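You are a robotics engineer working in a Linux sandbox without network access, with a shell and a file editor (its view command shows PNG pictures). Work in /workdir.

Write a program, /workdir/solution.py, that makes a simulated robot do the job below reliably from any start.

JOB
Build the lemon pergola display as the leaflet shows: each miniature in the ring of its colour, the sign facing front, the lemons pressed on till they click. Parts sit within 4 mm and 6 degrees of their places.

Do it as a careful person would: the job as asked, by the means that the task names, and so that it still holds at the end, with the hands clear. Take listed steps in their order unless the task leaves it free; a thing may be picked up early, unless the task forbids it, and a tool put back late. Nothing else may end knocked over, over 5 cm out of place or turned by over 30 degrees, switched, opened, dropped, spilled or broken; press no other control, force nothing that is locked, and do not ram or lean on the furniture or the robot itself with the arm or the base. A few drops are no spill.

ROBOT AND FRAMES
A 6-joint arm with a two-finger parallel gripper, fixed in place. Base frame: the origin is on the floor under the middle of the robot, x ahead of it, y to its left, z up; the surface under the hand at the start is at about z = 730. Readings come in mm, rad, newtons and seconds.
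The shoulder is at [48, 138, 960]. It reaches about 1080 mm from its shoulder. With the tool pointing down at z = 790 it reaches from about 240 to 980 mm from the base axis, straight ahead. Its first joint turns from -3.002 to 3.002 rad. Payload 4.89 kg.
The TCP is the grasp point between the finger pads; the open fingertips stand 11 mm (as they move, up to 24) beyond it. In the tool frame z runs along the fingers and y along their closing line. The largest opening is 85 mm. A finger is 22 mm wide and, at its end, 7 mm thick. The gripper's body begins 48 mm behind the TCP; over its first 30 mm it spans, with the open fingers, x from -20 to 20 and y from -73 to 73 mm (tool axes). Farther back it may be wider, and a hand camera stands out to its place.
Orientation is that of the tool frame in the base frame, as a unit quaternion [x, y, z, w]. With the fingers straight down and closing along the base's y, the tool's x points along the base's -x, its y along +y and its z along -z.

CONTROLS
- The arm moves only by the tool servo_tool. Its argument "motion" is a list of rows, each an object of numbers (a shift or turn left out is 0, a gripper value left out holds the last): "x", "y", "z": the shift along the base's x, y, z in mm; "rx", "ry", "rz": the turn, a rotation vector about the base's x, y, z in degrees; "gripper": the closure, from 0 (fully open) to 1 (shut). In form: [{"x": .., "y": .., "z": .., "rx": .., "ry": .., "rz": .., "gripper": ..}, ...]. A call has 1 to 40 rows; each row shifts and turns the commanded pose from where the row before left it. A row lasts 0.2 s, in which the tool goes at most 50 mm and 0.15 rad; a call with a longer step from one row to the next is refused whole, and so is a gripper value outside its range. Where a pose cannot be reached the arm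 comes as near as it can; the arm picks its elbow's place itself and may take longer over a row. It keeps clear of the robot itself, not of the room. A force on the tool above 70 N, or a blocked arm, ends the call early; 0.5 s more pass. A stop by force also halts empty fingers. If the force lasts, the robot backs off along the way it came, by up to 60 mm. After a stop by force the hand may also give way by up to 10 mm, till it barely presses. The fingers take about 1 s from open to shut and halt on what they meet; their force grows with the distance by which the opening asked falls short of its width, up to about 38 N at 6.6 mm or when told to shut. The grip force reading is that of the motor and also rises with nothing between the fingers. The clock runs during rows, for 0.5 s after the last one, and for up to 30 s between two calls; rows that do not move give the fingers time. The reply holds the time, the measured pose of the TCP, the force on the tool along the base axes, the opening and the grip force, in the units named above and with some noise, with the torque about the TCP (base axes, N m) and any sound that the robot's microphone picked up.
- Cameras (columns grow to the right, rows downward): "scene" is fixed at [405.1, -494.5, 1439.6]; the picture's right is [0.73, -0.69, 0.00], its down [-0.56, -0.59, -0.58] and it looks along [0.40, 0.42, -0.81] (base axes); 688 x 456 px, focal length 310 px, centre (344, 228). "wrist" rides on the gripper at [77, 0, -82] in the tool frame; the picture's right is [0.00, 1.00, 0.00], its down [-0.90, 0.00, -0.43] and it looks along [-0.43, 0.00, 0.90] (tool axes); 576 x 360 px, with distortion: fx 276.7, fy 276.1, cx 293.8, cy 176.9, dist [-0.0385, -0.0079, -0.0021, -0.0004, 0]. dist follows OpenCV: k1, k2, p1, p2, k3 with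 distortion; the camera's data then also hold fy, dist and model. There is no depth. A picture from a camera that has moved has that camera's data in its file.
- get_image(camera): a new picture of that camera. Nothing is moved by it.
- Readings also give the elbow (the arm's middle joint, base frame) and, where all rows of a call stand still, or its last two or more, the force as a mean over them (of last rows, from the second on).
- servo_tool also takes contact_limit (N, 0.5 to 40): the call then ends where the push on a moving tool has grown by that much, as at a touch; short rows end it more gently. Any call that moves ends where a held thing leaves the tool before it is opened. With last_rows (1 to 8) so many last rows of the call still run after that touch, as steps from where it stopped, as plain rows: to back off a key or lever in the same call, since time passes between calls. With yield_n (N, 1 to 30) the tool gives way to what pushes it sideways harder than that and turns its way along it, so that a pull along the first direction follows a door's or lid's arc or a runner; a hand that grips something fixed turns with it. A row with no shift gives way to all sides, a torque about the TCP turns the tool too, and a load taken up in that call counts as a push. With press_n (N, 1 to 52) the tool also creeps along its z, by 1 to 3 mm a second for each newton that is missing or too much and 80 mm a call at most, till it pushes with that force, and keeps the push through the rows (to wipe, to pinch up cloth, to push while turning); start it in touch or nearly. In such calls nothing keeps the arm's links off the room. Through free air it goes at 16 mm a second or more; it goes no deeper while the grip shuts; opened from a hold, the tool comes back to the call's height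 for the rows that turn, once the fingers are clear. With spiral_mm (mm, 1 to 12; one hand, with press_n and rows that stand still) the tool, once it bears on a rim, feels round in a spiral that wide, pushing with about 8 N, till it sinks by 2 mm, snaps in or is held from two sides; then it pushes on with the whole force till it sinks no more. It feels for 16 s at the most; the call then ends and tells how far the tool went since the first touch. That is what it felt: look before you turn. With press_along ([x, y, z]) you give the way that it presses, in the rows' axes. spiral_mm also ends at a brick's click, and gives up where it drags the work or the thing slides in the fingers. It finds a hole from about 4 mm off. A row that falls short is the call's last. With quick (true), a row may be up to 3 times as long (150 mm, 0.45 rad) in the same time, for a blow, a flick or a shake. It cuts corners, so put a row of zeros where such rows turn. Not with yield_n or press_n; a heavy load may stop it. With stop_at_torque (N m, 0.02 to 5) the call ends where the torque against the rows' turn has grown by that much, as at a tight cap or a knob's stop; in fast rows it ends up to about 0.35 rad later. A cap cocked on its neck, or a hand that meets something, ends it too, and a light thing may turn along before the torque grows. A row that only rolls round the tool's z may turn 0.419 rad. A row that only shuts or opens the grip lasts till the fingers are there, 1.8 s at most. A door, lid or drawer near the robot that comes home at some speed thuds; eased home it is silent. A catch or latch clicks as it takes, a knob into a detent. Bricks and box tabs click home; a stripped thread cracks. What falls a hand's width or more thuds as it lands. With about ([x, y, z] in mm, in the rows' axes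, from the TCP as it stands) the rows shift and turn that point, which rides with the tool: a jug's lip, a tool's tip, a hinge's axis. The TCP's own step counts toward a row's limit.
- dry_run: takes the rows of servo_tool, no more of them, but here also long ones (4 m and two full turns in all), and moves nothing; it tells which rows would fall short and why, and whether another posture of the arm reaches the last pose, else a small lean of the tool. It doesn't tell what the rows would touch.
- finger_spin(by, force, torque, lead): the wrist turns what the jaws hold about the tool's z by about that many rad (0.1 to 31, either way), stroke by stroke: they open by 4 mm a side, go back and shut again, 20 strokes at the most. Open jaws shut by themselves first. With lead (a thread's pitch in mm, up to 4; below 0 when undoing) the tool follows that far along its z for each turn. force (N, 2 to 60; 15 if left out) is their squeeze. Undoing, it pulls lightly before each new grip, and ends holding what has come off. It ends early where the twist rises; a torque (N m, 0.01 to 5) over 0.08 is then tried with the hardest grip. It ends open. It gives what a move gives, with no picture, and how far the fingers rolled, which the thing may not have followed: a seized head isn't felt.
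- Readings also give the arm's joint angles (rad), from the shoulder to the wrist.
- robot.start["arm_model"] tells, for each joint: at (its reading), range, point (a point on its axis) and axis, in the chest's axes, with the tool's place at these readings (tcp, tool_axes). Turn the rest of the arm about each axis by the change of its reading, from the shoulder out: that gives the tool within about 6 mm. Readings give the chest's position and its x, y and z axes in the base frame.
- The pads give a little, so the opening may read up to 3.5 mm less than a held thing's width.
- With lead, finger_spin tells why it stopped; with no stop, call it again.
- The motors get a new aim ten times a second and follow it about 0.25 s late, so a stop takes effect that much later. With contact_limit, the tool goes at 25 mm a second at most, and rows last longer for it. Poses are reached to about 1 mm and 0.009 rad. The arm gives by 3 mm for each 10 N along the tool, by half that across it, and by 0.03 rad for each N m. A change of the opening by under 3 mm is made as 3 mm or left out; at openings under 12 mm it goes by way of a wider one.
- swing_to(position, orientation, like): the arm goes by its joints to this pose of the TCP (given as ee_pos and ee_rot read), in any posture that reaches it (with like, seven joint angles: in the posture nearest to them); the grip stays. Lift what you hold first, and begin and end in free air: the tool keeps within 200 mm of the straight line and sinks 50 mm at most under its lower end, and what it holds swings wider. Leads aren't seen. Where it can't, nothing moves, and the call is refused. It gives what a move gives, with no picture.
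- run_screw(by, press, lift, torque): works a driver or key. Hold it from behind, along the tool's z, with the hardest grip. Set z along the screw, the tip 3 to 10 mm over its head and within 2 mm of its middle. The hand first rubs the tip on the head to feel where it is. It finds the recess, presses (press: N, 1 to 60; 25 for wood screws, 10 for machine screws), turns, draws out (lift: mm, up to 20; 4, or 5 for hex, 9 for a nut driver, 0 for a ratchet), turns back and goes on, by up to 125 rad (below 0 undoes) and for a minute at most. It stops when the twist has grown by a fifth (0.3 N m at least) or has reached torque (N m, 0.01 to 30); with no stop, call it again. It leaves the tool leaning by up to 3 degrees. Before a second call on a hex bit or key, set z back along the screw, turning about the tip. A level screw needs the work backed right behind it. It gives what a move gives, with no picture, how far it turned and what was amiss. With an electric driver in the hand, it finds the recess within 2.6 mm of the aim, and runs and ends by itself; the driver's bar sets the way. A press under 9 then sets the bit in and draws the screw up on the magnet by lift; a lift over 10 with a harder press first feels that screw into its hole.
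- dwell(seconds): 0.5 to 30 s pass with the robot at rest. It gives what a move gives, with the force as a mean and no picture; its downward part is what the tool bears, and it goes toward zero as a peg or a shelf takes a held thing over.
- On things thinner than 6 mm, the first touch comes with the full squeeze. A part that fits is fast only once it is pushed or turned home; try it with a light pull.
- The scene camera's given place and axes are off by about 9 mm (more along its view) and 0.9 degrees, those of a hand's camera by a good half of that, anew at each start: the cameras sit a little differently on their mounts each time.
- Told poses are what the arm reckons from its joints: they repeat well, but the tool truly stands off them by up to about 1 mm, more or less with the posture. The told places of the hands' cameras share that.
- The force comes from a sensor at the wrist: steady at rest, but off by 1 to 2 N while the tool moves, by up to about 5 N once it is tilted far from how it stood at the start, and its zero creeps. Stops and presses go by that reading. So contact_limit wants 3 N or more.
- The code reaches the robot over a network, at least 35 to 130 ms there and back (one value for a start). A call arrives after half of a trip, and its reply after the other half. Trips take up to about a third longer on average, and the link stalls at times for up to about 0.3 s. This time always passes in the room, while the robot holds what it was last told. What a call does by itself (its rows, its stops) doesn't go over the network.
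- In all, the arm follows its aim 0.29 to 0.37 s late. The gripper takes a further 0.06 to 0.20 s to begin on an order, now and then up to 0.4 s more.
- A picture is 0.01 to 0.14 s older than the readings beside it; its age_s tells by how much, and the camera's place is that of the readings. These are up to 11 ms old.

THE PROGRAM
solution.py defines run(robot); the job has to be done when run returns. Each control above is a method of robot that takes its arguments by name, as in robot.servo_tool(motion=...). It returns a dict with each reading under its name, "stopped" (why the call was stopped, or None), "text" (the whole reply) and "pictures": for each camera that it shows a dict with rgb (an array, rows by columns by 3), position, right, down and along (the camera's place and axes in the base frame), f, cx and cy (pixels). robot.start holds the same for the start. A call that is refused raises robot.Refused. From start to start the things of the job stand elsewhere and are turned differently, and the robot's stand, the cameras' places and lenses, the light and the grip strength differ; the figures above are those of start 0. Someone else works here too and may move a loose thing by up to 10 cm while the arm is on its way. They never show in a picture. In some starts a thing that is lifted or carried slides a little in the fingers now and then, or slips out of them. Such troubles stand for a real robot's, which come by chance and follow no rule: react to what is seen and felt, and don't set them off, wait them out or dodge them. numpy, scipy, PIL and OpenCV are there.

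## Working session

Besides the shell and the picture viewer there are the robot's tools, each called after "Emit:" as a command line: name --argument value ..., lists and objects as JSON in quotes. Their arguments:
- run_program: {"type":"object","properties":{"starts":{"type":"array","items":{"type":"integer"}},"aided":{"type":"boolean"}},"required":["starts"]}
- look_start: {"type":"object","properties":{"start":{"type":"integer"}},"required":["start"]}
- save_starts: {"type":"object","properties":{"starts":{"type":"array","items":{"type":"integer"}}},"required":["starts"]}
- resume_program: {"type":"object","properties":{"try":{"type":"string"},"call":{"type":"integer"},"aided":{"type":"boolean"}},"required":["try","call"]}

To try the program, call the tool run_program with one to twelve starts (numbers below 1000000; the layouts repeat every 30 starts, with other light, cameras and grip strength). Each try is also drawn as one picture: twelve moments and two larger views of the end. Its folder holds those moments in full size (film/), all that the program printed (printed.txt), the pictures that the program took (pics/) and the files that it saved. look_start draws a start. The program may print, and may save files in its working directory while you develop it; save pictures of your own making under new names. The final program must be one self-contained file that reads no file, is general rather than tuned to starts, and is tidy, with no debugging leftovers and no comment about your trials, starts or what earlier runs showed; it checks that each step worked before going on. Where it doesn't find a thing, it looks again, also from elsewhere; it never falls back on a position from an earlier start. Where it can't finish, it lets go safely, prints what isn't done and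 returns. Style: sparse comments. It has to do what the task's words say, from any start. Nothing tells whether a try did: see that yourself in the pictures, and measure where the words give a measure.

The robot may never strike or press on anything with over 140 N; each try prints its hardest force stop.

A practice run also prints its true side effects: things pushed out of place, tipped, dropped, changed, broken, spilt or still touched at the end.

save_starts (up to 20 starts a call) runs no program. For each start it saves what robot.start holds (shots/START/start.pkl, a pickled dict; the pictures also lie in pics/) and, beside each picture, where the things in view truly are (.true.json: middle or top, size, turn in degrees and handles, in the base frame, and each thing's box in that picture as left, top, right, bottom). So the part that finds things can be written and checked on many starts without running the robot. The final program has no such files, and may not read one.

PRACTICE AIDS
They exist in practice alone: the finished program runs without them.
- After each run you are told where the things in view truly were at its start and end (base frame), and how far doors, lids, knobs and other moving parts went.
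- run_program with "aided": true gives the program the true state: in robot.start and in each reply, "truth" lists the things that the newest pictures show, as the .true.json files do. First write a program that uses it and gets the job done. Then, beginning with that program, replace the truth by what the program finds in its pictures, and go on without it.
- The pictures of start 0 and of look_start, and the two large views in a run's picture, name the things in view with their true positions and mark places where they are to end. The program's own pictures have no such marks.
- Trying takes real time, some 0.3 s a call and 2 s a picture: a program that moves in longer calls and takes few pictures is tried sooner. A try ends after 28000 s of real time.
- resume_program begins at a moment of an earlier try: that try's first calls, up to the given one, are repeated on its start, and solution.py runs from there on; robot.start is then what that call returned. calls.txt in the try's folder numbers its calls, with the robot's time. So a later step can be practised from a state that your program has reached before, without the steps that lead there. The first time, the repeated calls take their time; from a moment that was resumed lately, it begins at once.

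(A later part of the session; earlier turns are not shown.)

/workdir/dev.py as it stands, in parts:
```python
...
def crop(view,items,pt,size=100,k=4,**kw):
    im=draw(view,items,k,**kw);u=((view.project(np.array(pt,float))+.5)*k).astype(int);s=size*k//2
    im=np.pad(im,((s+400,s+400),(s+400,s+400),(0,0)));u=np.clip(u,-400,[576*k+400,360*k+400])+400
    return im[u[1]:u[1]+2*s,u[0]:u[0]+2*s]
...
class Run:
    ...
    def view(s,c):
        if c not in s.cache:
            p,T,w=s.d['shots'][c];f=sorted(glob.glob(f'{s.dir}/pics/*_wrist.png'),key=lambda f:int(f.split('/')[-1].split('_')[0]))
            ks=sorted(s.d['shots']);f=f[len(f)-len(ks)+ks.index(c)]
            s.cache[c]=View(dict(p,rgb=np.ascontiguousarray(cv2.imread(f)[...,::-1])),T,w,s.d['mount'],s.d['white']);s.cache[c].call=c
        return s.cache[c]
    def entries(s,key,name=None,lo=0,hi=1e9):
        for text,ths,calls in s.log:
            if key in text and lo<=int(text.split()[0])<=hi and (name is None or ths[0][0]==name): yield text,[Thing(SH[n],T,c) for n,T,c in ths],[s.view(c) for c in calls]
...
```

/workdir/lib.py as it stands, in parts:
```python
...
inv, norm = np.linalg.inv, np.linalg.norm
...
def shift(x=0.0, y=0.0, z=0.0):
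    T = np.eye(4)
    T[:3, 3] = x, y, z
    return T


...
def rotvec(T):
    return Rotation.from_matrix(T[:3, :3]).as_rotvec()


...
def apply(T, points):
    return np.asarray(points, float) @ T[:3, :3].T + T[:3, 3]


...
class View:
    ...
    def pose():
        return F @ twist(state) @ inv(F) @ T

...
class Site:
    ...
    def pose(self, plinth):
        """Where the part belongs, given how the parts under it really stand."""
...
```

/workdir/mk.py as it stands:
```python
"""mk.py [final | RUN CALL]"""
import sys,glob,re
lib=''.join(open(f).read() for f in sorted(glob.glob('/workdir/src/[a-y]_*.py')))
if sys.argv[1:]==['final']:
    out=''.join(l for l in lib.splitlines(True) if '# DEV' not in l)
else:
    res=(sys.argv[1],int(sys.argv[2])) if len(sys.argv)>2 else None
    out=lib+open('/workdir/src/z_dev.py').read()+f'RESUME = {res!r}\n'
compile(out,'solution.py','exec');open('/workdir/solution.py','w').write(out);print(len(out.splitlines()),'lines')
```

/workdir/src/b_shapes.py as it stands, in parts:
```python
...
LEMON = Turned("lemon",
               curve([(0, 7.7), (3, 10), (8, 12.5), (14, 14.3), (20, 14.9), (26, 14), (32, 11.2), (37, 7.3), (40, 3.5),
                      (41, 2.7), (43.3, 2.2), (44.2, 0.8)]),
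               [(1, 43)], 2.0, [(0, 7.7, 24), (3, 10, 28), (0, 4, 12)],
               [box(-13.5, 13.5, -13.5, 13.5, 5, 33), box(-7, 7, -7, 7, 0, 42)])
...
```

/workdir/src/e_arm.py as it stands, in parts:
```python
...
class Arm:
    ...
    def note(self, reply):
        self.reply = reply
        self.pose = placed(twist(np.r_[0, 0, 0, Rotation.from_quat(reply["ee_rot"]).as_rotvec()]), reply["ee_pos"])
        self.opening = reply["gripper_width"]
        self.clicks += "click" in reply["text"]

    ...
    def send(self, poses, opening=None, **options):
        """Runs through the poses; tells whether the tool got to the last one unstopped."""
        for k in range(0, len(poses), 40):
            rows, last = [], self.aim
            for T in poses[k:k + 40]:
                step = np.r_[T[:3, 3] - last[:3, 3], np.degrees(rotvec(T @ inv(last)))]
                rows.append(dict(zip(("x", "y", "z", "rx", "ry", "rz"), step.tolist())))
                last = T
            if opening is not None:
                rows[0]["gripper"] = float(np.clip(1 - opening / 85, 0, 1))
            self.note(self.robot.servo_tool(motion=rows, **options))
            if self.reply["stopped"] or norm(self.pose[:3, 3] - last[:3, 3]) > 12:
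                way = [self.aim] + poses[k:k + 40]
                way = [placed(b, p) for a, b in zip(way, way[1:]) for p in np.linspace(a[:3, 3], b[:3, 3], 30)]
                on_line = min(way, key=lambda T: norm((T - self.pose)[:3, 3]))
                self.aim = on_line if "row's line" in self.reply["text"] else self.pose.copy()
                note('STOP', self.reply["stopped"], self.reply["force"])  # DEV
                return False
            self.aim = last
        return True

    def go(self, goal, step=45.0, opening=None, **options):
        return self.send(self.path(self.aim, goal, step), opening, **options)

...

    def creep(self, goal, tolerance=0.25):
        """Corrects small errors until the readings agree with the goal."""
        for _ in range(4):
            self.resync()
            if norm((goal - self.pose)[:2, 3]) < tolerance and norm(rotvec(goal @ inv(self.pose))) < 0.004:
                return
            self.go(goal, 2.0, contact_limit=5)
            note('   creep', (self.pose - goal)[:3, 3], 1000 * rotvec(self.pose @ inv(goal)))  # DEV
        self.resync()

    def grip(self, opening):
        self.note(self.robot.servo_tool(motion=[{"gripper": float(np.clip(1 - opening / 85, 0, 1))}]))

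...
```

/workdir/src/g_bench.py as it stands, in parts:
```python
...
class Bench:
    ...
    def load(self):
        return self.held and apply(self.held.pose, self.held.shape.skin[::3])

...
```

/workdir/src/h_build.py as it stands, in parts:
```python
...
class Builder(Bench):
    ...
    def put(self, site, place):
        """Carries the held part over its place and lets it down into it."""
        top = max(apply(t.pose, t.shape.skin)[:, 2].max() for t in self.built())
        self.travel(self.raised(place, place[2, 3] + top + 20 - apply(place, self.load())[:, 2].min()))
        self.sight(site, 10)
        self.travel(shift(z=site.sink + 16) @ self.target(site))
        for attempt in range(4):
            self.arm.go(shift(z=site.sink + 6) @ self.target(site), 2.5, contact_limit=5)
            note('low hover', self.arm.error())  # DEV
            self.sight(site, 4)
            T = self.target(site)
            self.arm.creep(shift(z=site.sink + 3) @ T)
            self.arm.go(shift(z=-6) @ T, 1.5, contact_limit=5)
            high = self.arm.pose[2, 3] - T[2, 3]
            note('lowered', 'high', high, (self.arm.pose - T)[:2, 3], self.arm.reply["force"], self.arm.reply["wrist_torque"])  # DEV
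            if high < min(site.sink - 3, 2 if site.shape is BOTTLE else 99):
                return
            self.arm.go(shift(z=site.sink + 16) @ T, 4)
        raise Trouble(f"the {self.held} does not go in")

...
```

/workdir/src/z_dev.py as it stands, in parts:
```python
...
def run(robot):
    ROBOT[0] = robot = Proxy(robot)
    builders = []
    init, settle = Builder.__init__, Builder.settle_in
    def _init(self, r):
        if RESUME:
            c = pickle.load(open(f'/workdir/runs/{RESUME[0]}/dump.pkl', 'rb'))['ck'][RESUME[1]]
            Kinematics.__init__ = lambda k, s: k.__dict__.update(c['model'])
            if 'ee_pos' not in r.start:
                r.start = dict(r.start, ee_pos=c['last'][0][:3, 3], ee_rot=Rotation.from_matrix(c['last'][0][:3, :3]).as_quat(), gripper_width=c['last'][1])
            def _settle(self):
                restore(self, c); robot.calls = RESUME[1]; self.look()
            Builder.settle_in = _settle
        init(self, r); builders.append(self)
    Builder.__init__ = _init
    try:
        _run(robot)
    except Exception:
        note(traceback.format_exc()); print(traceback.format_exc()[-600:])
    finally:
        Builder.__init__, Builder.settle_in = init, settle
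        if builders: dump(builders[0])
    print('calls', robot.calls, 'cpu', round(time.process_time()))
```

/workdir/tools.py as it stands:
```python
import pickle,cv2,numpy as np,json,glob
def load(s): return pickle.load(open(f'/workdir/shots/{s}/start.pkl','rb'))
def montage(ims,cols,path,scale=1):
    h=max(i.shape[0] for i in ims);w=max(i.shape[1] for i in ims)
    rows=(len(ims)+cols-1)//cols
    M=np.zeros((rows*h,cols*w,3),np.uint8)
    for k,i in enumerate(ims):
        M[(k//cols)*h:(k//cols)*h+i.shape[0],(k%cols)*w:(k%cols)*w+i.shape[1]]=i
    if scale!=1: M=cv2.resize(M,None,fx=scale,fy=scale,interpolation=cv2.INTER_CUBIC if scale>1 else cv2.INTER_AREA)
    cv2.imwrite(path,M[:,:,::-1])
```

Emit:
run_program --starts '[2]'

```text
start 2: the program ran to its end; ended at 122 s after 70 calls; force stops 0; side effects: pg lemon is still touched; picture: runs/008_start2/film.png
truly, at the start (base frame, mm): tiled pergola plinth middle [692.0, -116.0, 744.0], turned -89.0 degrees; chestnut post middle [820.0, 324.0, 831.0], turned -90.0 degrees; chestnut post middle [820.0, 256.0, 831.0], turned -90.0 degrees; chestnut post middle [820.0, 188.0, 831.0], turned -90.0 degrees; chestnut post middle [820.0, 120.0, 831.0], turned -90.0 degrees; notched beam middle [901.0, -457.0, 744.0], turned -117.0 degrees; notched beam middle [803.0, -415.0, 754.0], turned -90.0 degrees; pergola rafter middle [662.0, -299.0, 754.0], turned -90.0 degrees; pergola rafter middle [662.0, -349.0, 754.0], turned -90.0 degrees; pergola rafter middle [662.0, -399.0, 754.0], turned -90.0 degrees; pergola rafter middle [661.0, -449.0, 754.0], turned -90.0 degrees; lemon display miniature middle [725.0, 165.0, 789.0], turned -77.0 degrees; melon display miniature middle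 [725.0, 336.0, 789.0], turned -110.0 degrees; pistachio display miniature middle [725.0, 108.0, 789.0], turned -66.0 degrees; aniseed display miniature middle [738.0, 222.0, 789.0], turned -157.0 degrees; berry display miniature middle [725.0, 279.0, 789.0], turned -99.0 degrees
truly, at the end (base frame, mm): tiled pergola plinth middle [692.0, -116.0, 744.0], turned -89.0 degrees; chestnut post middle [820.0, 324.0, 831.0], turned -90.0 degrees; chestnut post middle [820.0, 256.0, 831.0], turned -90.0 degrees; chestnut post middle [820.0, 188.0, 831.0], turned -90.0 degrees; chestnut post middle [820.0, 120.0, 831.0], turned -90.0 degrees; notched beam middle [901.0, -457.0, 744.0], turned -117.0 degrees; notched beam middle [803.0, -415.0, 754.0], turned -90.0 degrees; pergola rafter middle [662.0, -299.0, 754.0], turned -90.0 degrees; pergola rafter middle [662.0, -349.0, 754.0], turned -90.0 degrees; pergola rafter middle [662.0, -399.0, 754.0], turned -90.0 degrees; pergola rafter middle [661.0, -449.0, 754.0], turned -90.0 degrees; lemon display miniature middle [694.0, -29.0, 827.0], turned -91.0 degrees; melon display miniature middle [725.0, 336.0, 789.0], turned -110.0 degrees; pistachio display miniature middle [725.0, 108.0, 789.0], turned -66.0 degrees; aniseed display miniature middle [738.0, 222.0, 789.0], turned -157.0 degrees; berry display miniature middle [725.0, 279.0, 789.0], turned -99.0 degrees
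Traceback (most recent call last):
  File "solution.py", line 1588, in run
    _run(robot)
    ~~~~^^^^^^^
  File "solution.py", line 1521, in run
    builder.build()
    ~~~~~~~~~~~~~^^
  File "solution.py", line 1501, in build
    self.fill(site)
    ~~~~~~~~~^^^^^^
  File "solution.py", line 1481, in fill
    self.put(site, place)
    ~~~~~~~~^^^^^^^^^^^^^
  File "solution.py", line 1440, in put
    raise Trouble(f"the {self.held} does not go in")
<run_path>.Trouble: the yellow miniature does not go in

calls 70 cpu 29
```

```bash
cd /workdir && cat runs/008_start2/log.txt | cut -c1-250 | sed 's/stopped in row \([0-9]*\):.*got/row \1/' | head -60
```

```text
  29   33.0 settled [0.9 -1.6 -7.2] [692.2 -116.4 757.9] -88.83 20 [yellow orange green blue red]
  29   33.0 --- checkpoint 0 cpu 27.89
  33   66.5 inspect yellow miniature [725.5 164.7 788.5] [0.7 0.0 -1.1] tilt 0.09 merit 0.52
  33   66.5 plan 0.22 tilts 0.09 0.00 open 32 [-0.0 0.0 105.7]
  36   72.2 hover [-0.0 -0.0 -0.1] merit 0.48
  37   75.7 at part [[0.9 0.1 1.0] [-2.2 5.7 -0.0]]
  38   77.1 shut 17.10 [0.0 -0.5 0.4] [[0.9 0.1 1.2] [-2.2 5.7 -0.0]]
  39   79.3 lifted 17.10 [0.0 -0.7 -1.0]
  41   86.9 in hand [-0.7 -0.1 0.8] [0.1 0.2 -0.0] merit 0.69
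  41   86.9   plinth [0.0 -0.1 -0.2] -0.02 [0.95 293]
  43   89.4 low hover [[1.1 -0.3 0.7] [-0.6 5.6 0.0]]
  44   89.4 in hand [-0.1 0.0 0.0] [0.0 0.0 0.0] merit 0.65
  44   89.4   plinth [-0.1 0.1 0.2] 0.00 [0.95 289]
  45   90.6    creep [0.1 0.1 0.8] [-2.9 4.4 0.0]
  46   91.4    creep [0.6 -0.1 -0.1] [4.3 -2.5 -0.0]
  47   92.3    creep [-1.0 0.1 -0.3] [4.3 -2.5 -0.0]
  48   93.1    creep [0.5 -0.1 -0.1] [-9.8 -2.8 0.0]
  49   95.3 STOP row 8 [0.4 -0.8 -0.2]
  49   95.3 lowered high 3.16 [0.9 -0.3] [0.4 -0.8 -0.2] [0.1 -0.0 0.0]
  51   98.6 low hover [[0.5 0.3 0.8] [1.3 5.9 0.0]]
  52   98.6 in hand [0.1 0.2 -0.2] [-0.1 -0.2 -0.0] merit 0.63
  52   98.6   plinth [0.1 0.2 -0.0] 0.01 [0.95 288]
  53   99.8    creep [-0.7 -0.2 -0.1] [2.8 2.1 0.0]
  54  100.7    creep [1.0 -0.4 -0.1] [-6.1 -4.9 0.0]
  55  101.5    creep [0.2 0.4 -0.5] [2.8 2.1 0.0]
  56  102.3    creep [-0.5 -0.3 0.3] [2.5 0.1 0.0]
  57  104.7 STOP row 9 [0.4 -0.6 0.0]
  57  104.7 lowered high 3.85 [-0.1 -0.4] [0.4 -0.6 0.0] [0.1 -0.0 0.0]
  59  108.0 low hover [[-0.3 0.0 0.2] [2.8 2.1 0.0]]
  60  108.0 in hand [-0.2 -0.2 0.0] [0.2 -0.3 0.0] merit 0.64
  60  108.0   plinth [0.0 -0.1 0.2] -0.01 [0.95 286]
  61  110.9 STOP row 11 [0.1 -0.5 -0.2]
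  61  110.9 lowered high 3.72 [-0.0 -0.1] [0.1 -0.5 -0.2] [0.1 0.0 0.0]
  63  114.2 low hover [[-0.3 -0.2 -0.1] [-1.2 -2.5 -0.0]]
  64  114.2 in hand [0.1 0.1 0.1] [-0.1 -0.1 -0.0] merit 0.63
  64  114.2   plinth [-0.0 0.1 -0.0] -0.01 [0.95 287]
  65  115.4    creep [-0.3 -0.2 -0.2] [-0.3 -5.2 -0.0]
  66  116.2    creep [-0.1 -0.2 0.8] [-7.7 -0.2 0.1]
  67  117.0    creep [0.3 0.4 -0.8] [8.7 1.7 -0.0]
  68  117.9    creep [-0.2 -0.2 0.1] [-5.5 1.5 0.0]
  69  120.4 STOP row 10 [0.3 -0.8 -0.1]
  69  120.4 lowered high 3.26 [0.2 0.0] [0.3 -0.8 -0.1] [0.1 -0.0 -0.0]
  70  122.2 Traceback (most recent call last):
  File "solution.py", line 1588, in run
    _run(robot)
    ~~~~^^^^^^^
  File "solution.py", line 1521, in run
    builder.build()
    ~~~~~~~~~~~~~^^
  File "solution.py", line 1501, in build
    self.fill(site)
    ~~~~~~~~~^^^^^^
  File "solution.py", line 1481, in fill
    self.put(site, place)
    ~~~~~~~~^^^^^^^^^^^^^
  File "solution.py", line 1440, in put
    raise Trouble(f"the {self.held} does not go in")
<run_path>.Trouble: the yellow miniature does not go in
```

```bash
cd /workdir && cat > t9.py <<'EOF'
from dev import *
r=Run('008')
ims=[]
for c in (64,):
    items=[]
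    for text,ths,vs in r.entries('',None,c,c):
        items+=[(t.shape,t.pose) for t in ths]
    v=r.view(c)
    pt=apply(items[0][1],(0,0,20))
    ims+=[crop(v,[],pt,110,6),crop(v,items,pt,110,6)]
montage(ims,2,'tmp/a.png')
EOF
python3 t9.py; cat runs/005_start0/printed.txt | cut -c1-300 | tail -40
```

```text
ee_rot: [0.118, 0.993, 0.001, 0.0]
force: [-2.8, 0.5, 6.4]
mean force: [-0.14, -0.47, 6.88]
wrist_torque: [-0.03, 0.08, 0.04]
gripper_width: 17.7
grip_force: 37.9
joint angles: [-0.422, 0.511, 0.0, 1.705, 2.217, 1.569, -0.187]
elbow: [253.1, -78.9, 1330.0]
joints allow a turn about the tool's z of: [3.142, -2.793]
the tool went since the first touch: [2.8, 0.2, -1.1]
chest position: [-0.2, -0.0, 960.1]
chest axes: [[1.0, 0.0, 0.0002], [0.0, 1.0, 0.0], [-0.0002, 0.0, 1.0]]
hardest press of base, trunk or arm so far: 45 N
stops so far: 1
open 69.5 at [ 681.3 -131.7  852.1] err [-0.1 -0.1  0. ] [-0. -2. -0.] F [-0.3, 0.0, -0.1] [0.01, -0.05, 0.0] w 35.2 0.0 None {'mean force': [-0.39, 0.11, 0.1], 'hardest press of base, trunk or arm so far': '45 N', 'stops so far': 1}
up 70.9 at [ 681.3 -131.2  948.8] err [-0.1  0.4 -3.3] [-0. -2. 16.] F [-0.1, 0.2, -0.1] [-0.05, -0.03, 0.0] w 35.2 0.1 None {'hardest press of base, trunk or arm so far': '45 N', 'stops so far': 1}
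pre 74.8 at [649.5 167.4 838.8] err [-0.5  0.4 -3.2] [-4.  2. 14.] F [-0.2, 0.2, 0.0] [-0.04, -0.04, 0.01] w 42.3 0.1 None {'hardest press of base, trunk or arm so far': '45 N', 'stops so far': 1}
grip 76.9 at [649.4 167.6 838.8] err [-0.6  0.6 -3.2] [-4.  2. 14.] F [-0.4, 0.0, 0.7] [0.0, -0.07, 0.0] w 17.7 38.2 None {'mean force': [-0.2, -0.07, 0.46], 'hardest press of base, trunk or arm so far': '45 N', 'stops so far': 1}
lift 78.4 at [649.  167.7 948.6] err [-1.   0.7 -3.4] [-4.  4. 14.] F [0.0, 0.0, -1.2] [-0.01, -0.01, -0.01] w 17.7 38.4 None {'hardest press of base, trunk or arm so far': '45 N', 'stops so far': 1}
over 82.4 at [ 551.9 -101.6  864.8] err [-0.03  0.93 -3.2 ] [ 0.  0. 22.] F [-0.1, 0.0, -0.8] [-0.01, -0.02, 0.0] w 17.7 37.6 None {'mean force': [0.43, -0.1, -1.3], 'hardest press of base, trunk or arm so far': '45 N', 'stops so far': 1}
down 84.7 at [ 551.9 -102.6  855. ] err [-0.03 -0.07 17.  ] [-4. -4. 22.] F [1.5, -2.3, -0.4] [-0.15, -0.15, -0.03] w 17.7 37.9 stopped in row 8: the force on the tool changed by as much as was asked; the commanded pose now lies on the row's line, as far along as the tool got {'hardest press of base
spiral 102.3 at [ 552.5 -100.7  851.6] err [ 0.6  1.9 -3.4] [-15.  12.  -6.] F [-2.2, -7.2, 9.8] [-0.51, 0.26, 0.12] w 17.2 37.9 None {'mean force': [0.0, -2.54, 6.85], 'the tool went since the first touch': [0.5, 1.9, -3.6], 'hardest press of base, trunk or arm so far': '45 N', 'stops so far': 1}
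t: 102.3
ee_pos: [552.5, -100.7, 851.6]
ee_rot: [0.101, 0.995, -0.01, -0.003]
force: [-2.2, -7.2, 9.8]
mean force: [0.0, -2.54, 6.85]
wrist_torque: [-0.51, 0.26, 0.12]
gripper_width: 17.2
grip_force: 37.9
joint angles: [-0.461, 0.258, 0.0, 2.098, 2.36, 1.593, -0.258]
elbow: [161.0, -42.1, 1371.0]
joints allow a turn about the tool's z of: [3.316, -2.793]
the tool went since the first touch: [0.5, 1.9, -3.6]
chest position: [-0.2, -0.1, 960.1]
chest axes: [[1.0, 0.0, 0.0002], [0.0, 1.0, 0.0001], [-0.0002, -0.0001, 1.0]]
hardest press of base, trunk or arm so far: 45 N
stops so far: 1
open 104.2 at [ 552.3 -100.4  851.6] err [-0.2  0.3  0. ] [-4. -2. -4.] F [-0.1, 0.3, 0.2] [-0.04, -0.04, 0.01] w 35.2 0.1 None {'mean force': [0.04, -0.11, 0.02], 'hardest press of base, trunk or arm so far': '45 N', 'stops so far': 1}
up 105.5 at [552.7 -98.3 947.8] err [ 0.2  2.4 -3.8] [13. -9.  6.] F [0.1, 0.3, -0.5] [-0.05, 0.02, -0.02] w 35.2 0.0 None {'hardest press of base, trunk or arm so far': '45 N', 'stops so far': 1}
```

View /workdir/tmp/a.png

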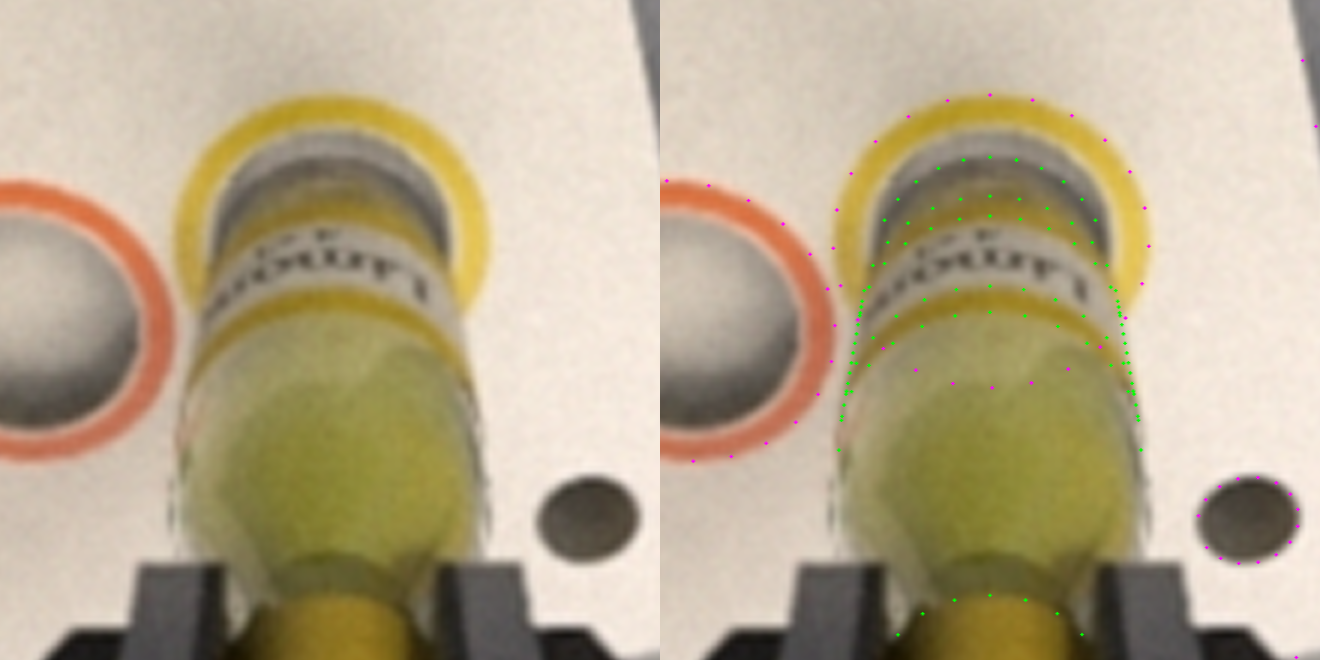

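```bash
cd /workdir && ls runs/005_start0 runs/005_start0/pics | head -40; cat runs/005_start0/calls.txt | cut -c1-200 | tail -30; grep -n "^[a-z]* [0-9.]* at" runs/005_start0/printed.txt | cut -c1-260; python3 - <<'EOF'
import pickle
try:
    S=pickle.load(open('/workdir/runs/005_start0/shots.pkl','rb'))
    for x in S:
        print([ (t['name'][:8],t['centre']) for t in x.get('truth',[]) if 'mini' in t['name']])
except Exception as e: print(e)
EOF
```

```text
runs/005_start0:
calls.txt
film
film.png
pics
printed.txt
shots.pkl
solution.py

runs/005_start0/pics:
000_scene.json
000_scene.png
000_wrist.json
000_wrist.png
003_wrist.json
003_wrist.png
005_wrist.json
005_wrist.png
008_wrist.json
008_wrist.png
011_wrist.json
011_wrist.png
015_wrist.json
015_wrist.png
019_wrist.json
019_wrist.png
021_wrist.json
021_wrist.png
025_wrist.json
025_wrist.png
028_wrist.json
028_wrist.png
032_wrist.json
032_wrist.png
035_wrist.json
035_wrist.png
038_wrist.json
038_wrist.png
041_wrist.json
041_wrist.png
29 41.8 s get_image
30 43.1 s servo_tool
31 43.3 s get_image
32 45.8 s servo_tool
33 47.3 s servo_tool
34 47.4 s get_image
35 50.1 s servo_tool
36 50.3 s get_image
37 67.6 s servo_tool
38 67.8 s get_image
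39 69.5 s servo_tool
40 70.9 s servo_tool
41 71.0 s get_image
42 73.3 s servo_tool
43 73.5 s get_image
44 74.8 s servo_tool
45 76.9 s servo_tool
46 77.1 s get_image
47 78.4 s servo_tool
48 78.6 s get_image
49 80.9 s servo_tool
50 82.4 s servo_tool
51 82.5 s get_image
52 84.7 s servo_tool
53 84.8 s get_image
54 102.3 s servo_tool
55 102.4 s get_image
56 104.2 s servo_tool
57 105.5 s servo_tool
58 105.6 s get_image
2:pre 39.9 at [654.6 224.8 841.5] err [ 0.6  0.8 -0.5] [-4.  0.  0.] F [0.5, 0.3, -0.2] [-0.03, 0.06, -0.01] w 42.3 0.1 None {'hardest press of base, trunk or arm so far': '45 N', 'stops so far': 1}
3:grip 41.6 at [654.6 224.8 841.5] err [ 0.6  0.8 -0.5] [-2.  0.  0.] F [0.2, 0.0, 0.0] [0.06, 0.02, -0.02] w 17.7 37.9 None {'mean force': [0.37, 0.1, -0.06], 'hardest press of base, trunk or arm so far': '45 N', 'stops so far': 1}
4:lift 43.1 at [654.2 224.6 951.2] err [ 0.2  0.6 -0.8] [-4.  2.  0.] F [0.3, 0.0, -1.7] [0.0, 0.05, -0.01] w 17.7 37.9 None {'hardest press of base, trunk or arm so far': '45 N', 'stops so far': 1}
5:over 47.3 at [ 678.6 -132.1  867.3] err [ 0.74 -0.08 -0.7 ] [4. 2. 6.] F [0.2, -0.1, -0.6] [0.01, 0.02, 0.0] w 17.7 37.0 None {'mean force': [0.66, -0.06, -1.18], 'hardest press of base, trunk or arm so far': '45 N', 'stops so far': 1}
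6:down 50.1 at [ 678.4 -132.1  853.2] err [ 0.54 -0.08 15.2 ] [4. 2. 6.] F [-0.1, -0.4, 0.5] [0.06, -0.01, 0.02] w 17.7 37.7 stopped in row 10: the force on the tool changed by as much as was asked; the commanded pose now lies on the row's line, as far along a
7:spiral 67.6 at [ 681.4 -131.6  852.1] err [ 3.   0.5 -1.1] [ -2.  -2. -24.] F [-2.8, 0.5, 6.4] [-0.03, 0.08, 0.04] w 17.7 37.9 None {'mean force': [-0.14, -0.47, 6.88], 'the tool went since the first touch': [2.8, 0.2, -1.1], 'hardest press of base, trunk or
24:open 69.5 at [ 681.3 -131.7  852.1] err [-0.1 -0.1  0. ] [-0. -2. -0.] F [-0.3, 0.0, -0.1] [0.01, -0.05, 0.0] w 35.2 0.0 None {'mean force': [-0.39, 0.11, 0.1], 'hardest press of base, trunk or arm so far': '45 N', 'stops so far': 1}
25:up 70.9 at [ 681.3 -131.2  948.8] err [-0.1  0.4 -3.3] [-0. -2. 16.] F [-0.1, 0.2, -0.1] [-0.05, -0.03, 0.0] w 35.2 0.1 None {'hardest press of base, trunk or arm so far': '45 N', 'stops so far': 1}
26:pre 74.8 at [649.5 167.4 838.8] err [-0.5  0.4 -3.2] [-4.  2. 14.] F [-0.2, 0.2, 0.0] [-0.04, -0.04, 0.01] w 42.3 0.1 None {'hardest press of base, trunk or arm so far': '45 N', 'stops so far': 1}
27:grip 76.9 at [649.4 167.6 838.8] err [-0.6  0.6 -3.2] [-4.  2. 14.] F [-0.4, 0.0, 0.7] [0.0, -0.07, 0.0] w 17.7 38.2 None {'mean force': [-0.2, -0.07, 0.46], 'hardest press of base, trunk or arm so far': '45 N', 'stops so far': 1}
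28:lift 78.4 at [649.  167.7 948.6] err [-1.   0.7 -3.4] [-4.  4. 14.] F [0.0, 0.0, -1.2] [-0.01, -0.01, -0.01] w 17.7 38.4 None {'hardest press of base, trunk or arm so far': '45 N', 'stops so far': 1}
29:over 82.4 at [ 551.9 -101.6  864.8] err [-0.03  0.93 -3.2 ] [ 0.  0. 22.] F [-0.1, 0.0, -0.8] [-0.01, -0.02, 0.0] w 17.7 37.6 None {'mean force': [0.43, -0.1, -1.3], 'hardest press of base, trunk or arm so far': '45 N', 'stops so far': 1}
30:down 84.7 at [ 551.9 -102.6  855. ] err [-0.03 -0.07 17.  ] [-4. -4. 22.] F [1.5, -2.3, -0.4] [-0.15, -0.15, -0.03] w 17.7 37.9 stopped in row 8: the force on the tool changed by as much as was asked; the commanded pose now lies on the row's line, as far al
31:spiral 102.3 at [ 552.5 -100.7  851.6] err [ 0.6  1.9 -3.4] [-15.  12.  -6.] F [-2.2, -7.2, 9.8] [-0.51, 0.26, 0.12] w 17.2 37.9 None {'mean force': [0.0, -2.54, 6.85], 'the tool went since the first touch': [0.5, 1.9, -3.6], 'hardest press of base, trunk o
48:open 104.2 at [ 552.3 -100.4  851.6] err [-0.2  0.3  0. ] [-4. -2. -4.] F [-0.1, 0.3, 0.2] [-0.04, -0.04, 0.01] w 35.2 0.1 None {'mean force': [0.04, -0.11, 0.02], 'hardest press of base, trunk or arm so far': '45 N', 'stops so far': 1}
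49:up 105.5 at [552.7 -98.3 947.8] err [ 0.2  2.4 -3.8] [13. -9.  6.] F [0.1, 0.3, -0.5] [-0.05, 0.02, -0.02] w 35.2 0.0 None {'hardest press of base, trunk or arm so far': '45 N', 'stops so far': 1}
[('lemon di', [650.0, 167.0, 789.0]), ('melon di', [664.0, 337.0, 789.0]), ('pistachi', [645.0, 110.0, 789.0]), ('aniseed ', [654.0, 224.0, 789.0]), ('berry di', [659.0, 281.0, 789.0])]
[('lemon di', [650.0, 167.0, 789.0]), ('melon di', [664.0, 337.0, 789.0]), ('pistachi', [645.0, 110.0, 789.0]), ('aniseed ', [654.0, 224.0, 789.0]), ('berry di', [659.0, 281.0, 789.0])]
[('lemon di', [650.0, 167.0, 789.0]), ('melon di', [664.0, 337.0, 789.0]), ('pistachi', [645.0, 110.0, 789.0]), ('aniseed ', [654.0, 224.0, 789.0]), ('berry di', [659.0, 281.0, 789.0])]
[('lemon di', [650.0, 167.0, 789.0]), ('melon di', [664.0, 337.0, 789.0]), ('pistachi', [645.0, 110.0, 789.0]), ('aniseed ', [654.0, 224.0, 789.0]), ('berry di', [659.0, 281.0, 789.0])]
[('lemon di', [650.0, 167.0, 789.0]), ('melon di', [664.0, 337.0, 789.0]), ('pistachi', [645.0, 110.0, 789.0]), ('aniseed ', [654.0, 225.0, 789.0]), ('berry di', [659.0, 276.0, 790.0])]
[('lemon di', [649.0, 167.0, 789.0]), ('melon di', [664.0, 337.0, 789.0]), ('pistachi', [645.0, 110.0, 789.0]), ('aniseed ', [654.0, 224.0, 789.0]), ('berry di', [659.0, 280.0, 789.0])]
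[('lemon di', [649.0, 167.0, 789.0]), ('melon di', [664.0, 337.0, 789.0]), ('pistachi', [645.0, 110.0, 789.0]), ('aniseed ', [654.0, 224.0, 789.0]), ('berry di', [659.0, 280.0, 789.0])]
[('lemon di', [649.0, 167.0, 789.0]), ('melon di', [664.0, 337.0, 789.0]), ('pistachi', [645.0, 110.0, 789.0]), ('aniseed ', [654.0, 224.0, 789.0]), ('berry di', [659.0, 280.0, 789.0])]
[('lemon di', [649.0, 167.0, 789.0]), ('melon di', [664.0, 337.0, 789.0]), ('pistachi', [645.0, 110.0, 789.0]), ('aniseed ', [654.0, 224.0, 789.0]), ('berry di', [659.0, 280.0, 789.0])]
[('lemon di', [649.0, 167.0, 789.0]), ('melon di', [664.0, 337.0, 789.0]), ('pistachi', [645.0, 110.0, 789.0]), ('aniseed ', [654.0, 224.0, 789.0]), ('berry di', [659.0, 280.0, 789.0])]
[('lemon di', [649.0, 167.0, 789.0]), ('melon di', [664.0, 337.0, 789.0]), ('pistachi', [645.0, 110.0, 789.0]), ('aniseed ', [654.0, 224.0, 789.0]), ('berry di', [659.0, 280.0, 789.0])]
[('lemon di', [649.0, 167.0, 789.0]), ('melon di', [664.0, 337.0, 789.0]), ('pistachi', [645.0, 110.0, 789.0]), ('aniseed ', [654.0, 224.0, 899.0]), ('berry di', [659.0, 280.0, 789.0])]
[('lemon di', [649.0, 167.0, 789.0]), ('melon di', [664.0, 337.0, 789.0]), ('pistachi', [645.0, 110.0, 789.0]), ('aniseed ', [678.0, -132.0, 815.0]), ('berry di', [659.0, 280.0, 789.0])]
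[('lemon di', [649.0, 167.0, 789.0]), ('melon di', [664.0, 337.0, 789.0]), ('pistachi', [645.0, 110.0, 789.0]), ('aniseed ', [678.0, -132.0, 801.0]), ('berry di', [659.0, 280.0, 789.0])]
[('lemon di', [649.0, 167.0, 789.0]), ('melon di', [664.0, 337.0, 789.0]), ('pistachi', [645.0, 110.0, 789.0]), ('aniseed ', [680.0, -132.0, 801.0]), ('berry di', [659.0, 280.0, 789.0])]
[('lemon di', [649.0, 167.0, 789.0]), ('melon di', [664.0, 337.0, 789.0]), ('pistachi', [645.0, 110.0, 789.0]), ('aniseed ', [679.0, -132.0, 801.0]), ('berry di', [659.0, 280.0, 789.0])]
[('lemon di', [649.0, 167.0, 789.0]), ('melon di', [664.0, 337.0, 789.0]), ('pistachi', [645.0, 110.0, 789.0]), ('aniseed ', [679.0, -132.0, 801.0]), ('berry di', [659.0, 280.0, 789.0])]
[('lemon di', [649.0, 167.0, 789.0]), ('melon di', [664.0, 337.0, 789.0]), ('pistachi', [645.0, 110.0, 789.0]), ('aniseed ', [679.0, -132.0, 801.0]), ('berry di', [659.0, 280.0, 789.0])]
[('lemon di', [649.0, 167.0, 899.0]), ('melon di', [664.0, 337.0, 789.0]), ('pistachi', [645.0, 110.0, 789.0]), ('aniseed ', [679.0, -132.0, 801.0]), ('berry di', [659.0, 280.0, 789.0])]
[('lemon di', [552.0, -102.0, 815.0]), ('melon di', [664.0, 337.0, 789.0]), ('pistachi', [645.0, 110.0, 789.0]), ('aniseed ', [679.0, -132.0, 801.0]), ('berry di', [659.0, 280.0, 789.0])]
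[('lemon di', [552.0, -103.0, 805.0]), ('melon di', [664.0, 337.0, 789.0]), ('pistachi', [645.0, 110.0, 789.0]), ('aniseed ', [679.0, -132.0, 801.0]), ('berry di', [659.0, 280.0, 789.0])]
[('lemon di', [552.0, -103.0, 801.0]), ('melon di', [664.0, 337.0, 789.0]), ('pistachi', [645.0, 110.0, 789.0]), ('aniseed ', [679.0, -132.0, 801.0]), ('berry di', [659.0, 280.0, 789.0])]
[('lemon di', [552.0, -102.0, 801.0]), ('melon di', [664.0, 337.0, 789.0]), ('pistachi', [645.0, 110.0, 789.0]), ('aniseed ', [679.0, -132.0, 801.0]), ('berry di', [659.0, 280.0, 789.0])]
```

```bash
cd /workdir && cat > solution.py <<'EOF'
import numpy as np
def run(robot):
    def show(tag,r):
        print(tag, r['ee_pos'], np.round(r['ee_rot'],4).tolist(), r.get('mean force'), r['wrist_torque'], r['stopped'], [(t['name'][:8],t['centre']) for t in r.get('truth',[]) if 'lemon d' in t['name']])
    show('0',robot.dwell(seconds=0.6))
    for k in range(7):
        show('down',robot.servo_tool(motion=[{'z':-1.0},{},{},{},{}]))
    show('pic',dict(robot.dwell(seconds=0.6),truth=robot.get_image(camera='wrist').get('truth',[])))
EOF
```

```text
(no output)
```

Emit:
resume_program --try "008_start2" --call 61 --aided true

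```text
start 2: the program ran to its end; ended at 125 s after 10 calls; force stops 0; side effects: pg lemon is still touched; picture: runs/009_start2/film.png
truly, at the start (base frame, mm): tiled pergola plinth middle [692.0, -116.0, 744.0], turned -89.0 degrees; chestnut post middle [820.0, 324.0, 831.0], turned -90.0 degrees; chestnut post middle [820.0, 256.0, 831.0], turned -90.0 degrees; chestnut post middle [820.0, 188.0, 831.0], turned -90.0 degrees; chestnut post middle [820.0, 120.0, 831.0], turned -90.0 degrees; notched beam middle [901.0, -457.0, 744.0], turned -117.0 degrees; notched beam middle [803.0, -415.0, 754.0], turned -90.0 degrees; pergola rafter middle [662.0, -299.0, 754.0], turned -90.0 degrees; pergola rafter middle [662.0, -349.0, 754.0], turned -90.0 degrees; pergola rafter middle [662.0, -399.0, 754.0], turned -90.0 degrees; pergola rafter middle [661.0, -449.0, 754.0], turned -90.0 degrees; lemon display miniature middle [725.0, 165.0, 789.0], turned -77.0 degrees; melon display miniature middle [725.0, 336.0, 789.0], turned -110.0 degrees; pistachio display miniature middle [725.0, 108.0, 789.0], turned -66.0 degrees; aniseed display miniature middle [738.0, 222.0, 789.0], turned -157.0 degrees; berry display miniature middle [725.0, 279.0, 789.0], turned -99.0 degrees
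truly, at the end (base frame, mm): tiled pergola plinth middle [692.0, -116.0, 744.0], turned -89.0 degrees; chestnut post middle [820.0, 324.0, 831.0], turned -90.0 degrees; chestnut post middle [820.0, 256.0, 831.0], turned -90.0 degrees; chestnut post middle [820.0, 188.0, 831.0], turned -90.0 degrees; chestnut post middle [820.0, 120.0, 831.0], turned -90.0 degrees; notched beam middle [901.0, -457.0, 744.0], turned -117.0 degrees; notched beam middle [803.0, -415.0, 754.0], turned -90.0 degrees; pergola rafter middle [662.0, -299.0, 754.0], turned -90.0 degrees; pergola rafter middle [662.0, -349.0, 754.0], turned -90.0 degrees; pergola rafter middle [662.0, -399.0, 754.0], turned -90.0 degrees; pergola rafter middle [661.0, -449.0, 754.0], turned -90.0 degrees; lemon display miniature middle [695.0, -30.0, 805.0], turned -91.0 degrees; melon display miniature middle [725.0, 336.0, 789.0], turned -110.0 degrees; pistachio display miniature middle [725.0, 108.0, 789.0], turned -66.0 degrees; aniseed display miniature middle [738.0, 222.0, 789.0], turned -157.0 degrees; berry display miniature middle [725.0, 279.0, 789.0], turned -99.0 degrees
0 [695.4, -30.3, 861.2] [0.124, 0.992, 0.001, -0.004] [0.08, -0.6, -0.23] [0.09, 0.02, 0.01] None [('lemon di', [695.0, -30.0, 806.0])]
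down [695.4, -30.3, 861.2] [0.124, 0.992, 0.001, -0.004] [-0.48, -0.47, 2.02] [0.1, 0.02, 0.0] None [('lemon di', [695.0, -30.0, 806.0])]
down [695.5, -30.3, 861.2] [0.124, 0.992, 0.001, -0.004] [-0.85, -0.36, 4.41] [0.13, 0.02, -0.01] None [('lemon di', [695.0, -30.0, 806.0])]
down [695.6, -30.4, 861.1] [0.124, 0.992, 0.001, -0.004] [-1.17, -0.23, 6.62] [0.12, 0.1, -0.02] None [('lemon di', [695.0, -30.0, 806.0])]
down [695.3, -30.7, 861.1] [0.124, 0.992, 0.003, -0.003] [-0.37, 0.57, 8.71] [0.2, 0.03, 0.02] None [('lemon di', [695.0, -30.0, 806.0])]
down [695.7, -30.6, 860.9] [0.124, 0.992, 0.001, -0.004] [-1.14, 0.07, 10.59] [0.19, 0.11, -0.02] None [('lemon di', [695.0, -30.0, 806.0])]
down [695.7, -30.6, 860.9] [0.124, 0.992, 0.001, -0.004] [-1.14, 0.02, 10.61] [0.17, 0.1, -0.01] None [('lemon di', [695.0, -30.0, 806.0])]
down [695.9, -30.8, 860.3] [0.124, 0.992, 0.002, -0.003] [-0.42, -0.02, 12.58] [0.23, 0.13, 0.02] None [('lemon di', [695.0, -30.0, 805.0])]
pic [695.9, -30.8, 860.3] [0.124, 0.992, 0.002, -0.003] [-0.34, 0.27, 12.64] [0.22, 0.12, 0.0] None [('lemon di', [695.0, -30.0, 805.0])]
```

```bash
cd /workdir && sed -i 's/range(7)/range(12)/; s/{.z.:-1.0}/{"z":-1.5}/' solution.py && cat solution.py | head -8
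```

```text
import numpy as np
def run(robot):
    def show(tag,r):
        print(tag, r['ee_pos'], np.round(r['ee_rot'],4).tolist(), r.get('mean force'), r['wrist_torque'], r['stopped'], [(t['name'][:8],t['centre']) for t in r.get('truth',[]) if 'lemon d' in t['name']])
    show('0',robot.dwell(seconds=0.6))
    for k in range(12):
        show('down',robot.servo_tool(motion=[{"z":-1.5},{},{},{},{}]))
    show('pic',dict(robot.dwell(seconds=0.6),truth=robot.get_image(camera='wrist').get('truth',[])))
```

Emit:
resume_program --try "008_start2" --call 61 --aided true

```text
start 2: the program ran to its end; ended at 133 s after 15 calls; force stops 0; side effects: pg lemon is still touched; picture: runs/010_start2/film.png
truly, at the start (base frame, mm): tiled pergola plinth middle [692.0, -116.0, 744.0], turned -89.0 degrees; chestnut post middle [820.0, 324.0, 831.0], turned -90.0 degrees; chestnut post middle [820.0, 256.0, 831.0], turned -90.0 degrees; chestnut post middle [820.0, 188.0, 831.0], turned -90.0 degrees; chestnut post middle [820.0, 120.0, 831.0], turned -90.0 degrees; notched beam middle [901.0, -457.0, 744.0], turned -117.0 degrees; notched beam middle [803.0, -415.0, 754.0], turned -90.0 degrees; pergola rafter middle [662.0, -299.0, 754.0], turned -90.0 degrees; pergola rafter middle [662.0, -349.0, 754.0], turned -90.0 degrees; pergola rafter middle [662.0, -399.0, 754.0], turned -90.0 degrees; pergola rafter middle [661.0, -449.0, 754.0], turned -90.0 degrees; lemon display miniature middle [725.0, 165.0, 789.0], turned -77.0 degrees; melon display miniature middle [725.0, 336.0, 789.0], turned -110.0 degrees; pistachio display miniature middle [725.0, 108.0, 789.0], turned -66.0 degrees; aniseed display miniature middle [738.0, 222.0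, 789.0], turned -157.0 degrees; berry display miniature middle [725.0, 279.0, 789.0], turned -99.0 degrees
truly, at the end (base frame, mm): tiled pergola plinth middle [692.0, -116.0, 744.0], turned -89.0 degrees; chestnut post middle [820.0, 324.0, 831.0], turned -90.0 degrees; chestnut post middle [820.0, 256.0, 831.0], turned -90.0 degrees; chestnut post middle [820.0, 188.0, 831.0], turned -90.0 degrees; chestnut post middle [820.0, 120.0, 831.0], turned -90.0 degrees; notched beam middle [901.0, -457.0, 744.0], turned -117.0 degrees; notched beam middle [803.0, -415.0, 754.0], turned -90.0 degrees; pergola rafter middle [662.0, -299.0, 754.0], turned -90.0 degrees; pergola rafter middle [662.0, -349.0, 754.0], turned -90.0 degrees; pergola rafter middle [662.0, -399.0, 754.0], turned -90.0 degrees; pergola rafter middle [661.0, -449.0, 754.0], turned -90.0 degrees; lemon display miniature middle [696.0, -30.0, 801.0], turned -91.0 degrees; melon display miniature middle [725.0, 336.0, 789.0], turned -110.0 degrees; pistachio display miniature middle [725.0, 108.0, 789.0], turned -66.0 degrees; aniseed display miniature middle [738.0, 222.0, 789.0], turned -157.0 degrees; berry display miniature middle [725.0, 279.0, 789.0], turned -99.0 degrees
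0 [695.4, -30.3, 861.2] [0.124, 0.992, 0.001, -0.004] [0.08, -0.6, -0.23] [0.09, 0.02, 0.01] None [('lemon di', [695.0, -30.0, 806.0])]
down [695.4, -30.3, 861.2] [0.124, 0.992, 0.001, -0.004] [-0.51, -0.47, 2.2] [0.11, 0.02, 0.0] None [('lemon di', [695.0, -30.0, 806.0])]
down [695.5, -30.4, 861.2] [0.124, 0.992, 0.001, -0.004] [-1.16, -0.23, 6.54] [0.13, 0.06, 0.0] None [('lemon di', [695.0, -30.0, 806.0])]
down [695.3, -30.7, 861.1] [0.124, 0.992, 0.003, -0.003] [-0.36, 0.7, 8.61] [0.2, 0.04, -0.01] None [('lemon di', [695.0, -30.0, 806.0])]
down [695.8, -30.5, 860.5] [0.124, 0.992, 0.001, -0.004] [-1.21, 0.09, 12.1] [0.2, 0.14, -0.02] None [('lemon di', [695.0, -30.0, 805.0])]
down [695.6, -30.6, 859.8] [0.124, 0.992, 0.002, -0.002] [0.0, -0.32, 12.57] [0.18, 0.0, 0.0] None [('lemon di', [695.0, -30.0, 805.0])]
down [695.8, -30.3, 859.7] [0.124, 0.992, 0.0, -0.002] [-0.52, -1.02, 14.68] [0.09, 0.07, 0.0] None [('lemon di', [695.0, -30.0, 805.0])]
down [696.0, -30.8, 859.3] [0.124, 0.992, 0.002, -0.002] [-0.78, 0.34, 17.38] [0.23, 0.13, 0.0] None [('lemon di', [695.0, -31.0, 804.0])]
down [696.1, -30.7, 858.1] [0.124, 0.992, 0.001, -0.002] [-0.71, -0.35, 18.05] [0.2, 0.02, 0.0] None [('lemon di', [695.0, -30.0, 803.0])]
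down [695.9, -30.7, 856.7] [0.124, 0.992, 0.002, -0.001] [-0.42, 0.03, 18.28] [0.15, 0.04, 0.02] None [('lemon di', [695.0, -30.0, 802.0])]
down [696.0, -30.7, 856.1] [0.124, 0.992, 0.001, -0.001] [-0.45, 0.61, 20.2] [0.11, 0.1, 0.02] None [('lemon di', [695.0, -30.0, 801.0])]
down [696.2, -30.7, 856.1] [0.124, 0.992, 0.001, -0.001] [-0.68, 0.85, 22.54] [0.08, 0.13, 0.0] None [('lemon di', [695.0, -30.0, 801.0])]
down [696.6, -30.5, 855.4] [0.123, 0.992, 0.001, 0.001] [-1.69, 1.12, 25.02] [0.08, 0.03, -0.03] None [('lemon di', [696.0, -30.0, 801.0])]
pic [696.6, -30.5, 855.4] [0.123, 0.992, 0.001, 0.001] [-1.7, 1.16, 24.99] [0.1, 0.03, -0.01] None [('lemon di', [696.0, -30.0, 801.0])]
```

```bash
cd /workdir && cat > ed.py <<'EOF'
def sub(f,a,b,n=1):
    f='/workdir/src/'+f
    s=open(f).read(); assert s.count(a)>=1,(f,a); open(f,'w').write(s.replace(a,b) if n==0 else s.replace(a,b,n))
def between(f,a,b,new):
    f='/workdir/src/'+f
    s=open(f).read(); i=s.index(a); j=s.index(b,i+1) if b else len(s); open(f,'w').write(s[:i]+new+s[j:])
EOF
cat > lg.sh <<'EOF'
#!/bin/bash
# lg.sh RUN [grep-pattern] 
cat /workdir/runs/$1*/log.txt | sed 's/stopped in row \([0-9]*\):.*got/row \1/; s/  */ /g' | grep -E "${2:-.}" | cut -c1-${3:-200}
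EOF
chmod +x lg.sh
python3 - <<'EOF'
from ed import *
between('e_arm.py','    def creep(','    def grip(','''    def creep(self, goal, point, tolerance=0.35):
        """Shifts the tool until a point that rides with it stands where it would at the goal."""
        for _ in range(4):
            miss = apply(goal, point) - apply(self.pose, point)
            note('   creep', miss, 1000 * rotvec(self.pose @ inv(goal)))  # DEV
            if norm(miss[:2]) < tolerance and abs(miss[2]) < 1.2:
                return
            self.go(shift(*miss * (0.8 if norm(miss) < 2 else 1)) @ self.aim, 2.0, contact_limit=5)

    def push(self, force, depth):
        """Goes down until the push has grown by so much."""
        return self.go(shift(z=-depth) @ self.aim, 1.5 if force < 10 else 2.5, contact_limit=force)

''')
between('h_build.py','            self.arm.creep(shift','            self.arm.go(shift(z=site.sink + 16) @ T, 4)','''            tip = apply(self.held.pose, (0, 0, 0))
            self.arm.creep(shift(z=site.sink + 3) @ T, tip)
            self.arm.push(5, site.sink + 12)
            high = self.arm.pose[2, 3] - T[2, 3]
            note('lowered', 'high', high, (apply(self.arm.pose, tip) - apply(T, tip))[:2], self.arm.reply["force"], self.arm.reply["wrist_torque"])  # DEV
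            if high < site.sink - 2:
                for force in (20, 32):
                    if site.shape is not LEMON:
                        self.arm.push(force, 30)
                        note('pushed', force, 'high', self.arm.pose[2, 3] - T[2, 3], (apply(self.arm.pose, tip) - apply(T, tip))[:2], self.arm.reply["force"], self.arm.reply["wrist_torque"])  # DEV
                return
''')
sub('h_build.py',"            note('low hover', self.arm.error())  # DEV\n","")
sub('z_dev.py',"note(traceback.format_exc()); print(traceback.format_exc()[-600:])","note('CRASH', traceback.format_exc()[-700:]); print(traceback.format_exc()[-200:])")
sub('e_arm.py',"                note('STOP', self.reply[\"stopped\"], self.reply[\"force\"])  # DEV\n","                if 'as much as was asked' not in str(self.reply['stopped']): note('STOP', self.reply[\"stopped\"], self.reply[\"force\"])  # DEV\n")
EOF
python3 mk.py
```

```text
1602 lines
```

Emit:
run_program --starts '[2]'

```text
start 2: the program ran to its end; ended at 567 s after 317 calls; force stops 0; side effects: none; picture: runs/011_start2/film.png
truly, at the start (base frame, mm): tiled pergola plinth middle [692.0, -116.0, 744.0], turned -89.0 degrees; chestnut post middle [820.0, 324.0, 831.0], turned -90.0 degrees; chestnut post middle [820.0, 256.0, 831.0], turned -90.0 degrees; chestnut post middle [820.0, 188.0, 831.0], turned -90.0 degrees; chestnut post middle [820.0, 120.0, 831.0], turned -90.0 degrees; notched beam middle [901.0, -457.0, 744.0], turned -117.0 degrees; notched beam middle [803.0, -415.0, 754.0], turned -90.0 degrees; pergola rafter middle [662.0, -299.0, 754.0], turned -90.0 degrees; pergola rafter middle [662.0, -349.0, 754.0], turned -90.0 degrees; pergola rafter middle [662.0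, -399.0, 754.0], turned -90.0 degrees; pergola rafter middle [661.0, -449.0, 754.0], turned -90.0 degrees; lemon display miniature middle [725.0, 165.0, 789.0], turned -77.0 degrees; melon display miniature middle [725.0, 336.0, 789.0], turned -110.0 degrees; pistachio display miniature middle [725.0, 108.0, 789.0], turned -66.0 degrees; aniseed display miniature middle [738.0, 222.0, 789.0], turned -157.0 degrees; berry display miniature middle [725.0, 279.0, 789.0], turned -99.0 degrees
truly, at the end (base frame, mm): tiled pergola plinth middle [692.0, -116.0, 744.0], turned -89.0 degrees; chestnut post middle [640.0, -227.0, 829.0], turned -133.0 degrees; chestnut post middle [745.0, -5.0, 829.0], turned -119.0 degrees; chestnut post middle [749.0, -225.0, 829.0], turned -134.0 degrees; chestnut post middle [635.0, -8.0, 829.0], turned -112.0 degrees; notched beam middle [901.0, -457.0, 744.0], turned -117.0 degrees; notched beam middle [638.0, -118.0, 901.0], turned -89.0 degrees; pergola rafter middle [662.0, -299.0, 754.0], turned -90.0 degrees; pergola rafter middle [662.0, -349.0, 754.0], turned -90.0 degrees; pergola rafter middle [662.0, -399.0, 754.0], turned -90.0 degrees; pergola rafter middle [661.0, -449.0, 754.0], turned -90.0 degrees; lemon display miniature middle [696.0, -30.0, 801.0], turned -90.0 degrees; melon display miniature middle [695.0, -74.0, 801.0], turned -80.0 degrees; pistachio display miniature middle [697.0, -116.0, 801.0], turned -110.0 degrees; aniseed display miniature middle [698.0, -158.0, 801.0], turned 159.0 degrees; berry display miniature middle [698.0, -202.0, 801.0], turned -150.0 degrees
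.py", line 1508, in build
    self.fill(site)
    ~~~~~~~~~^^^^^^
  File "solution.py", line 1484, in fill
    raise Trouble(f"the {thing} can't be taken")
<run_path>.Trouble: the beam can't be taken

calls 317 cpu 32
```

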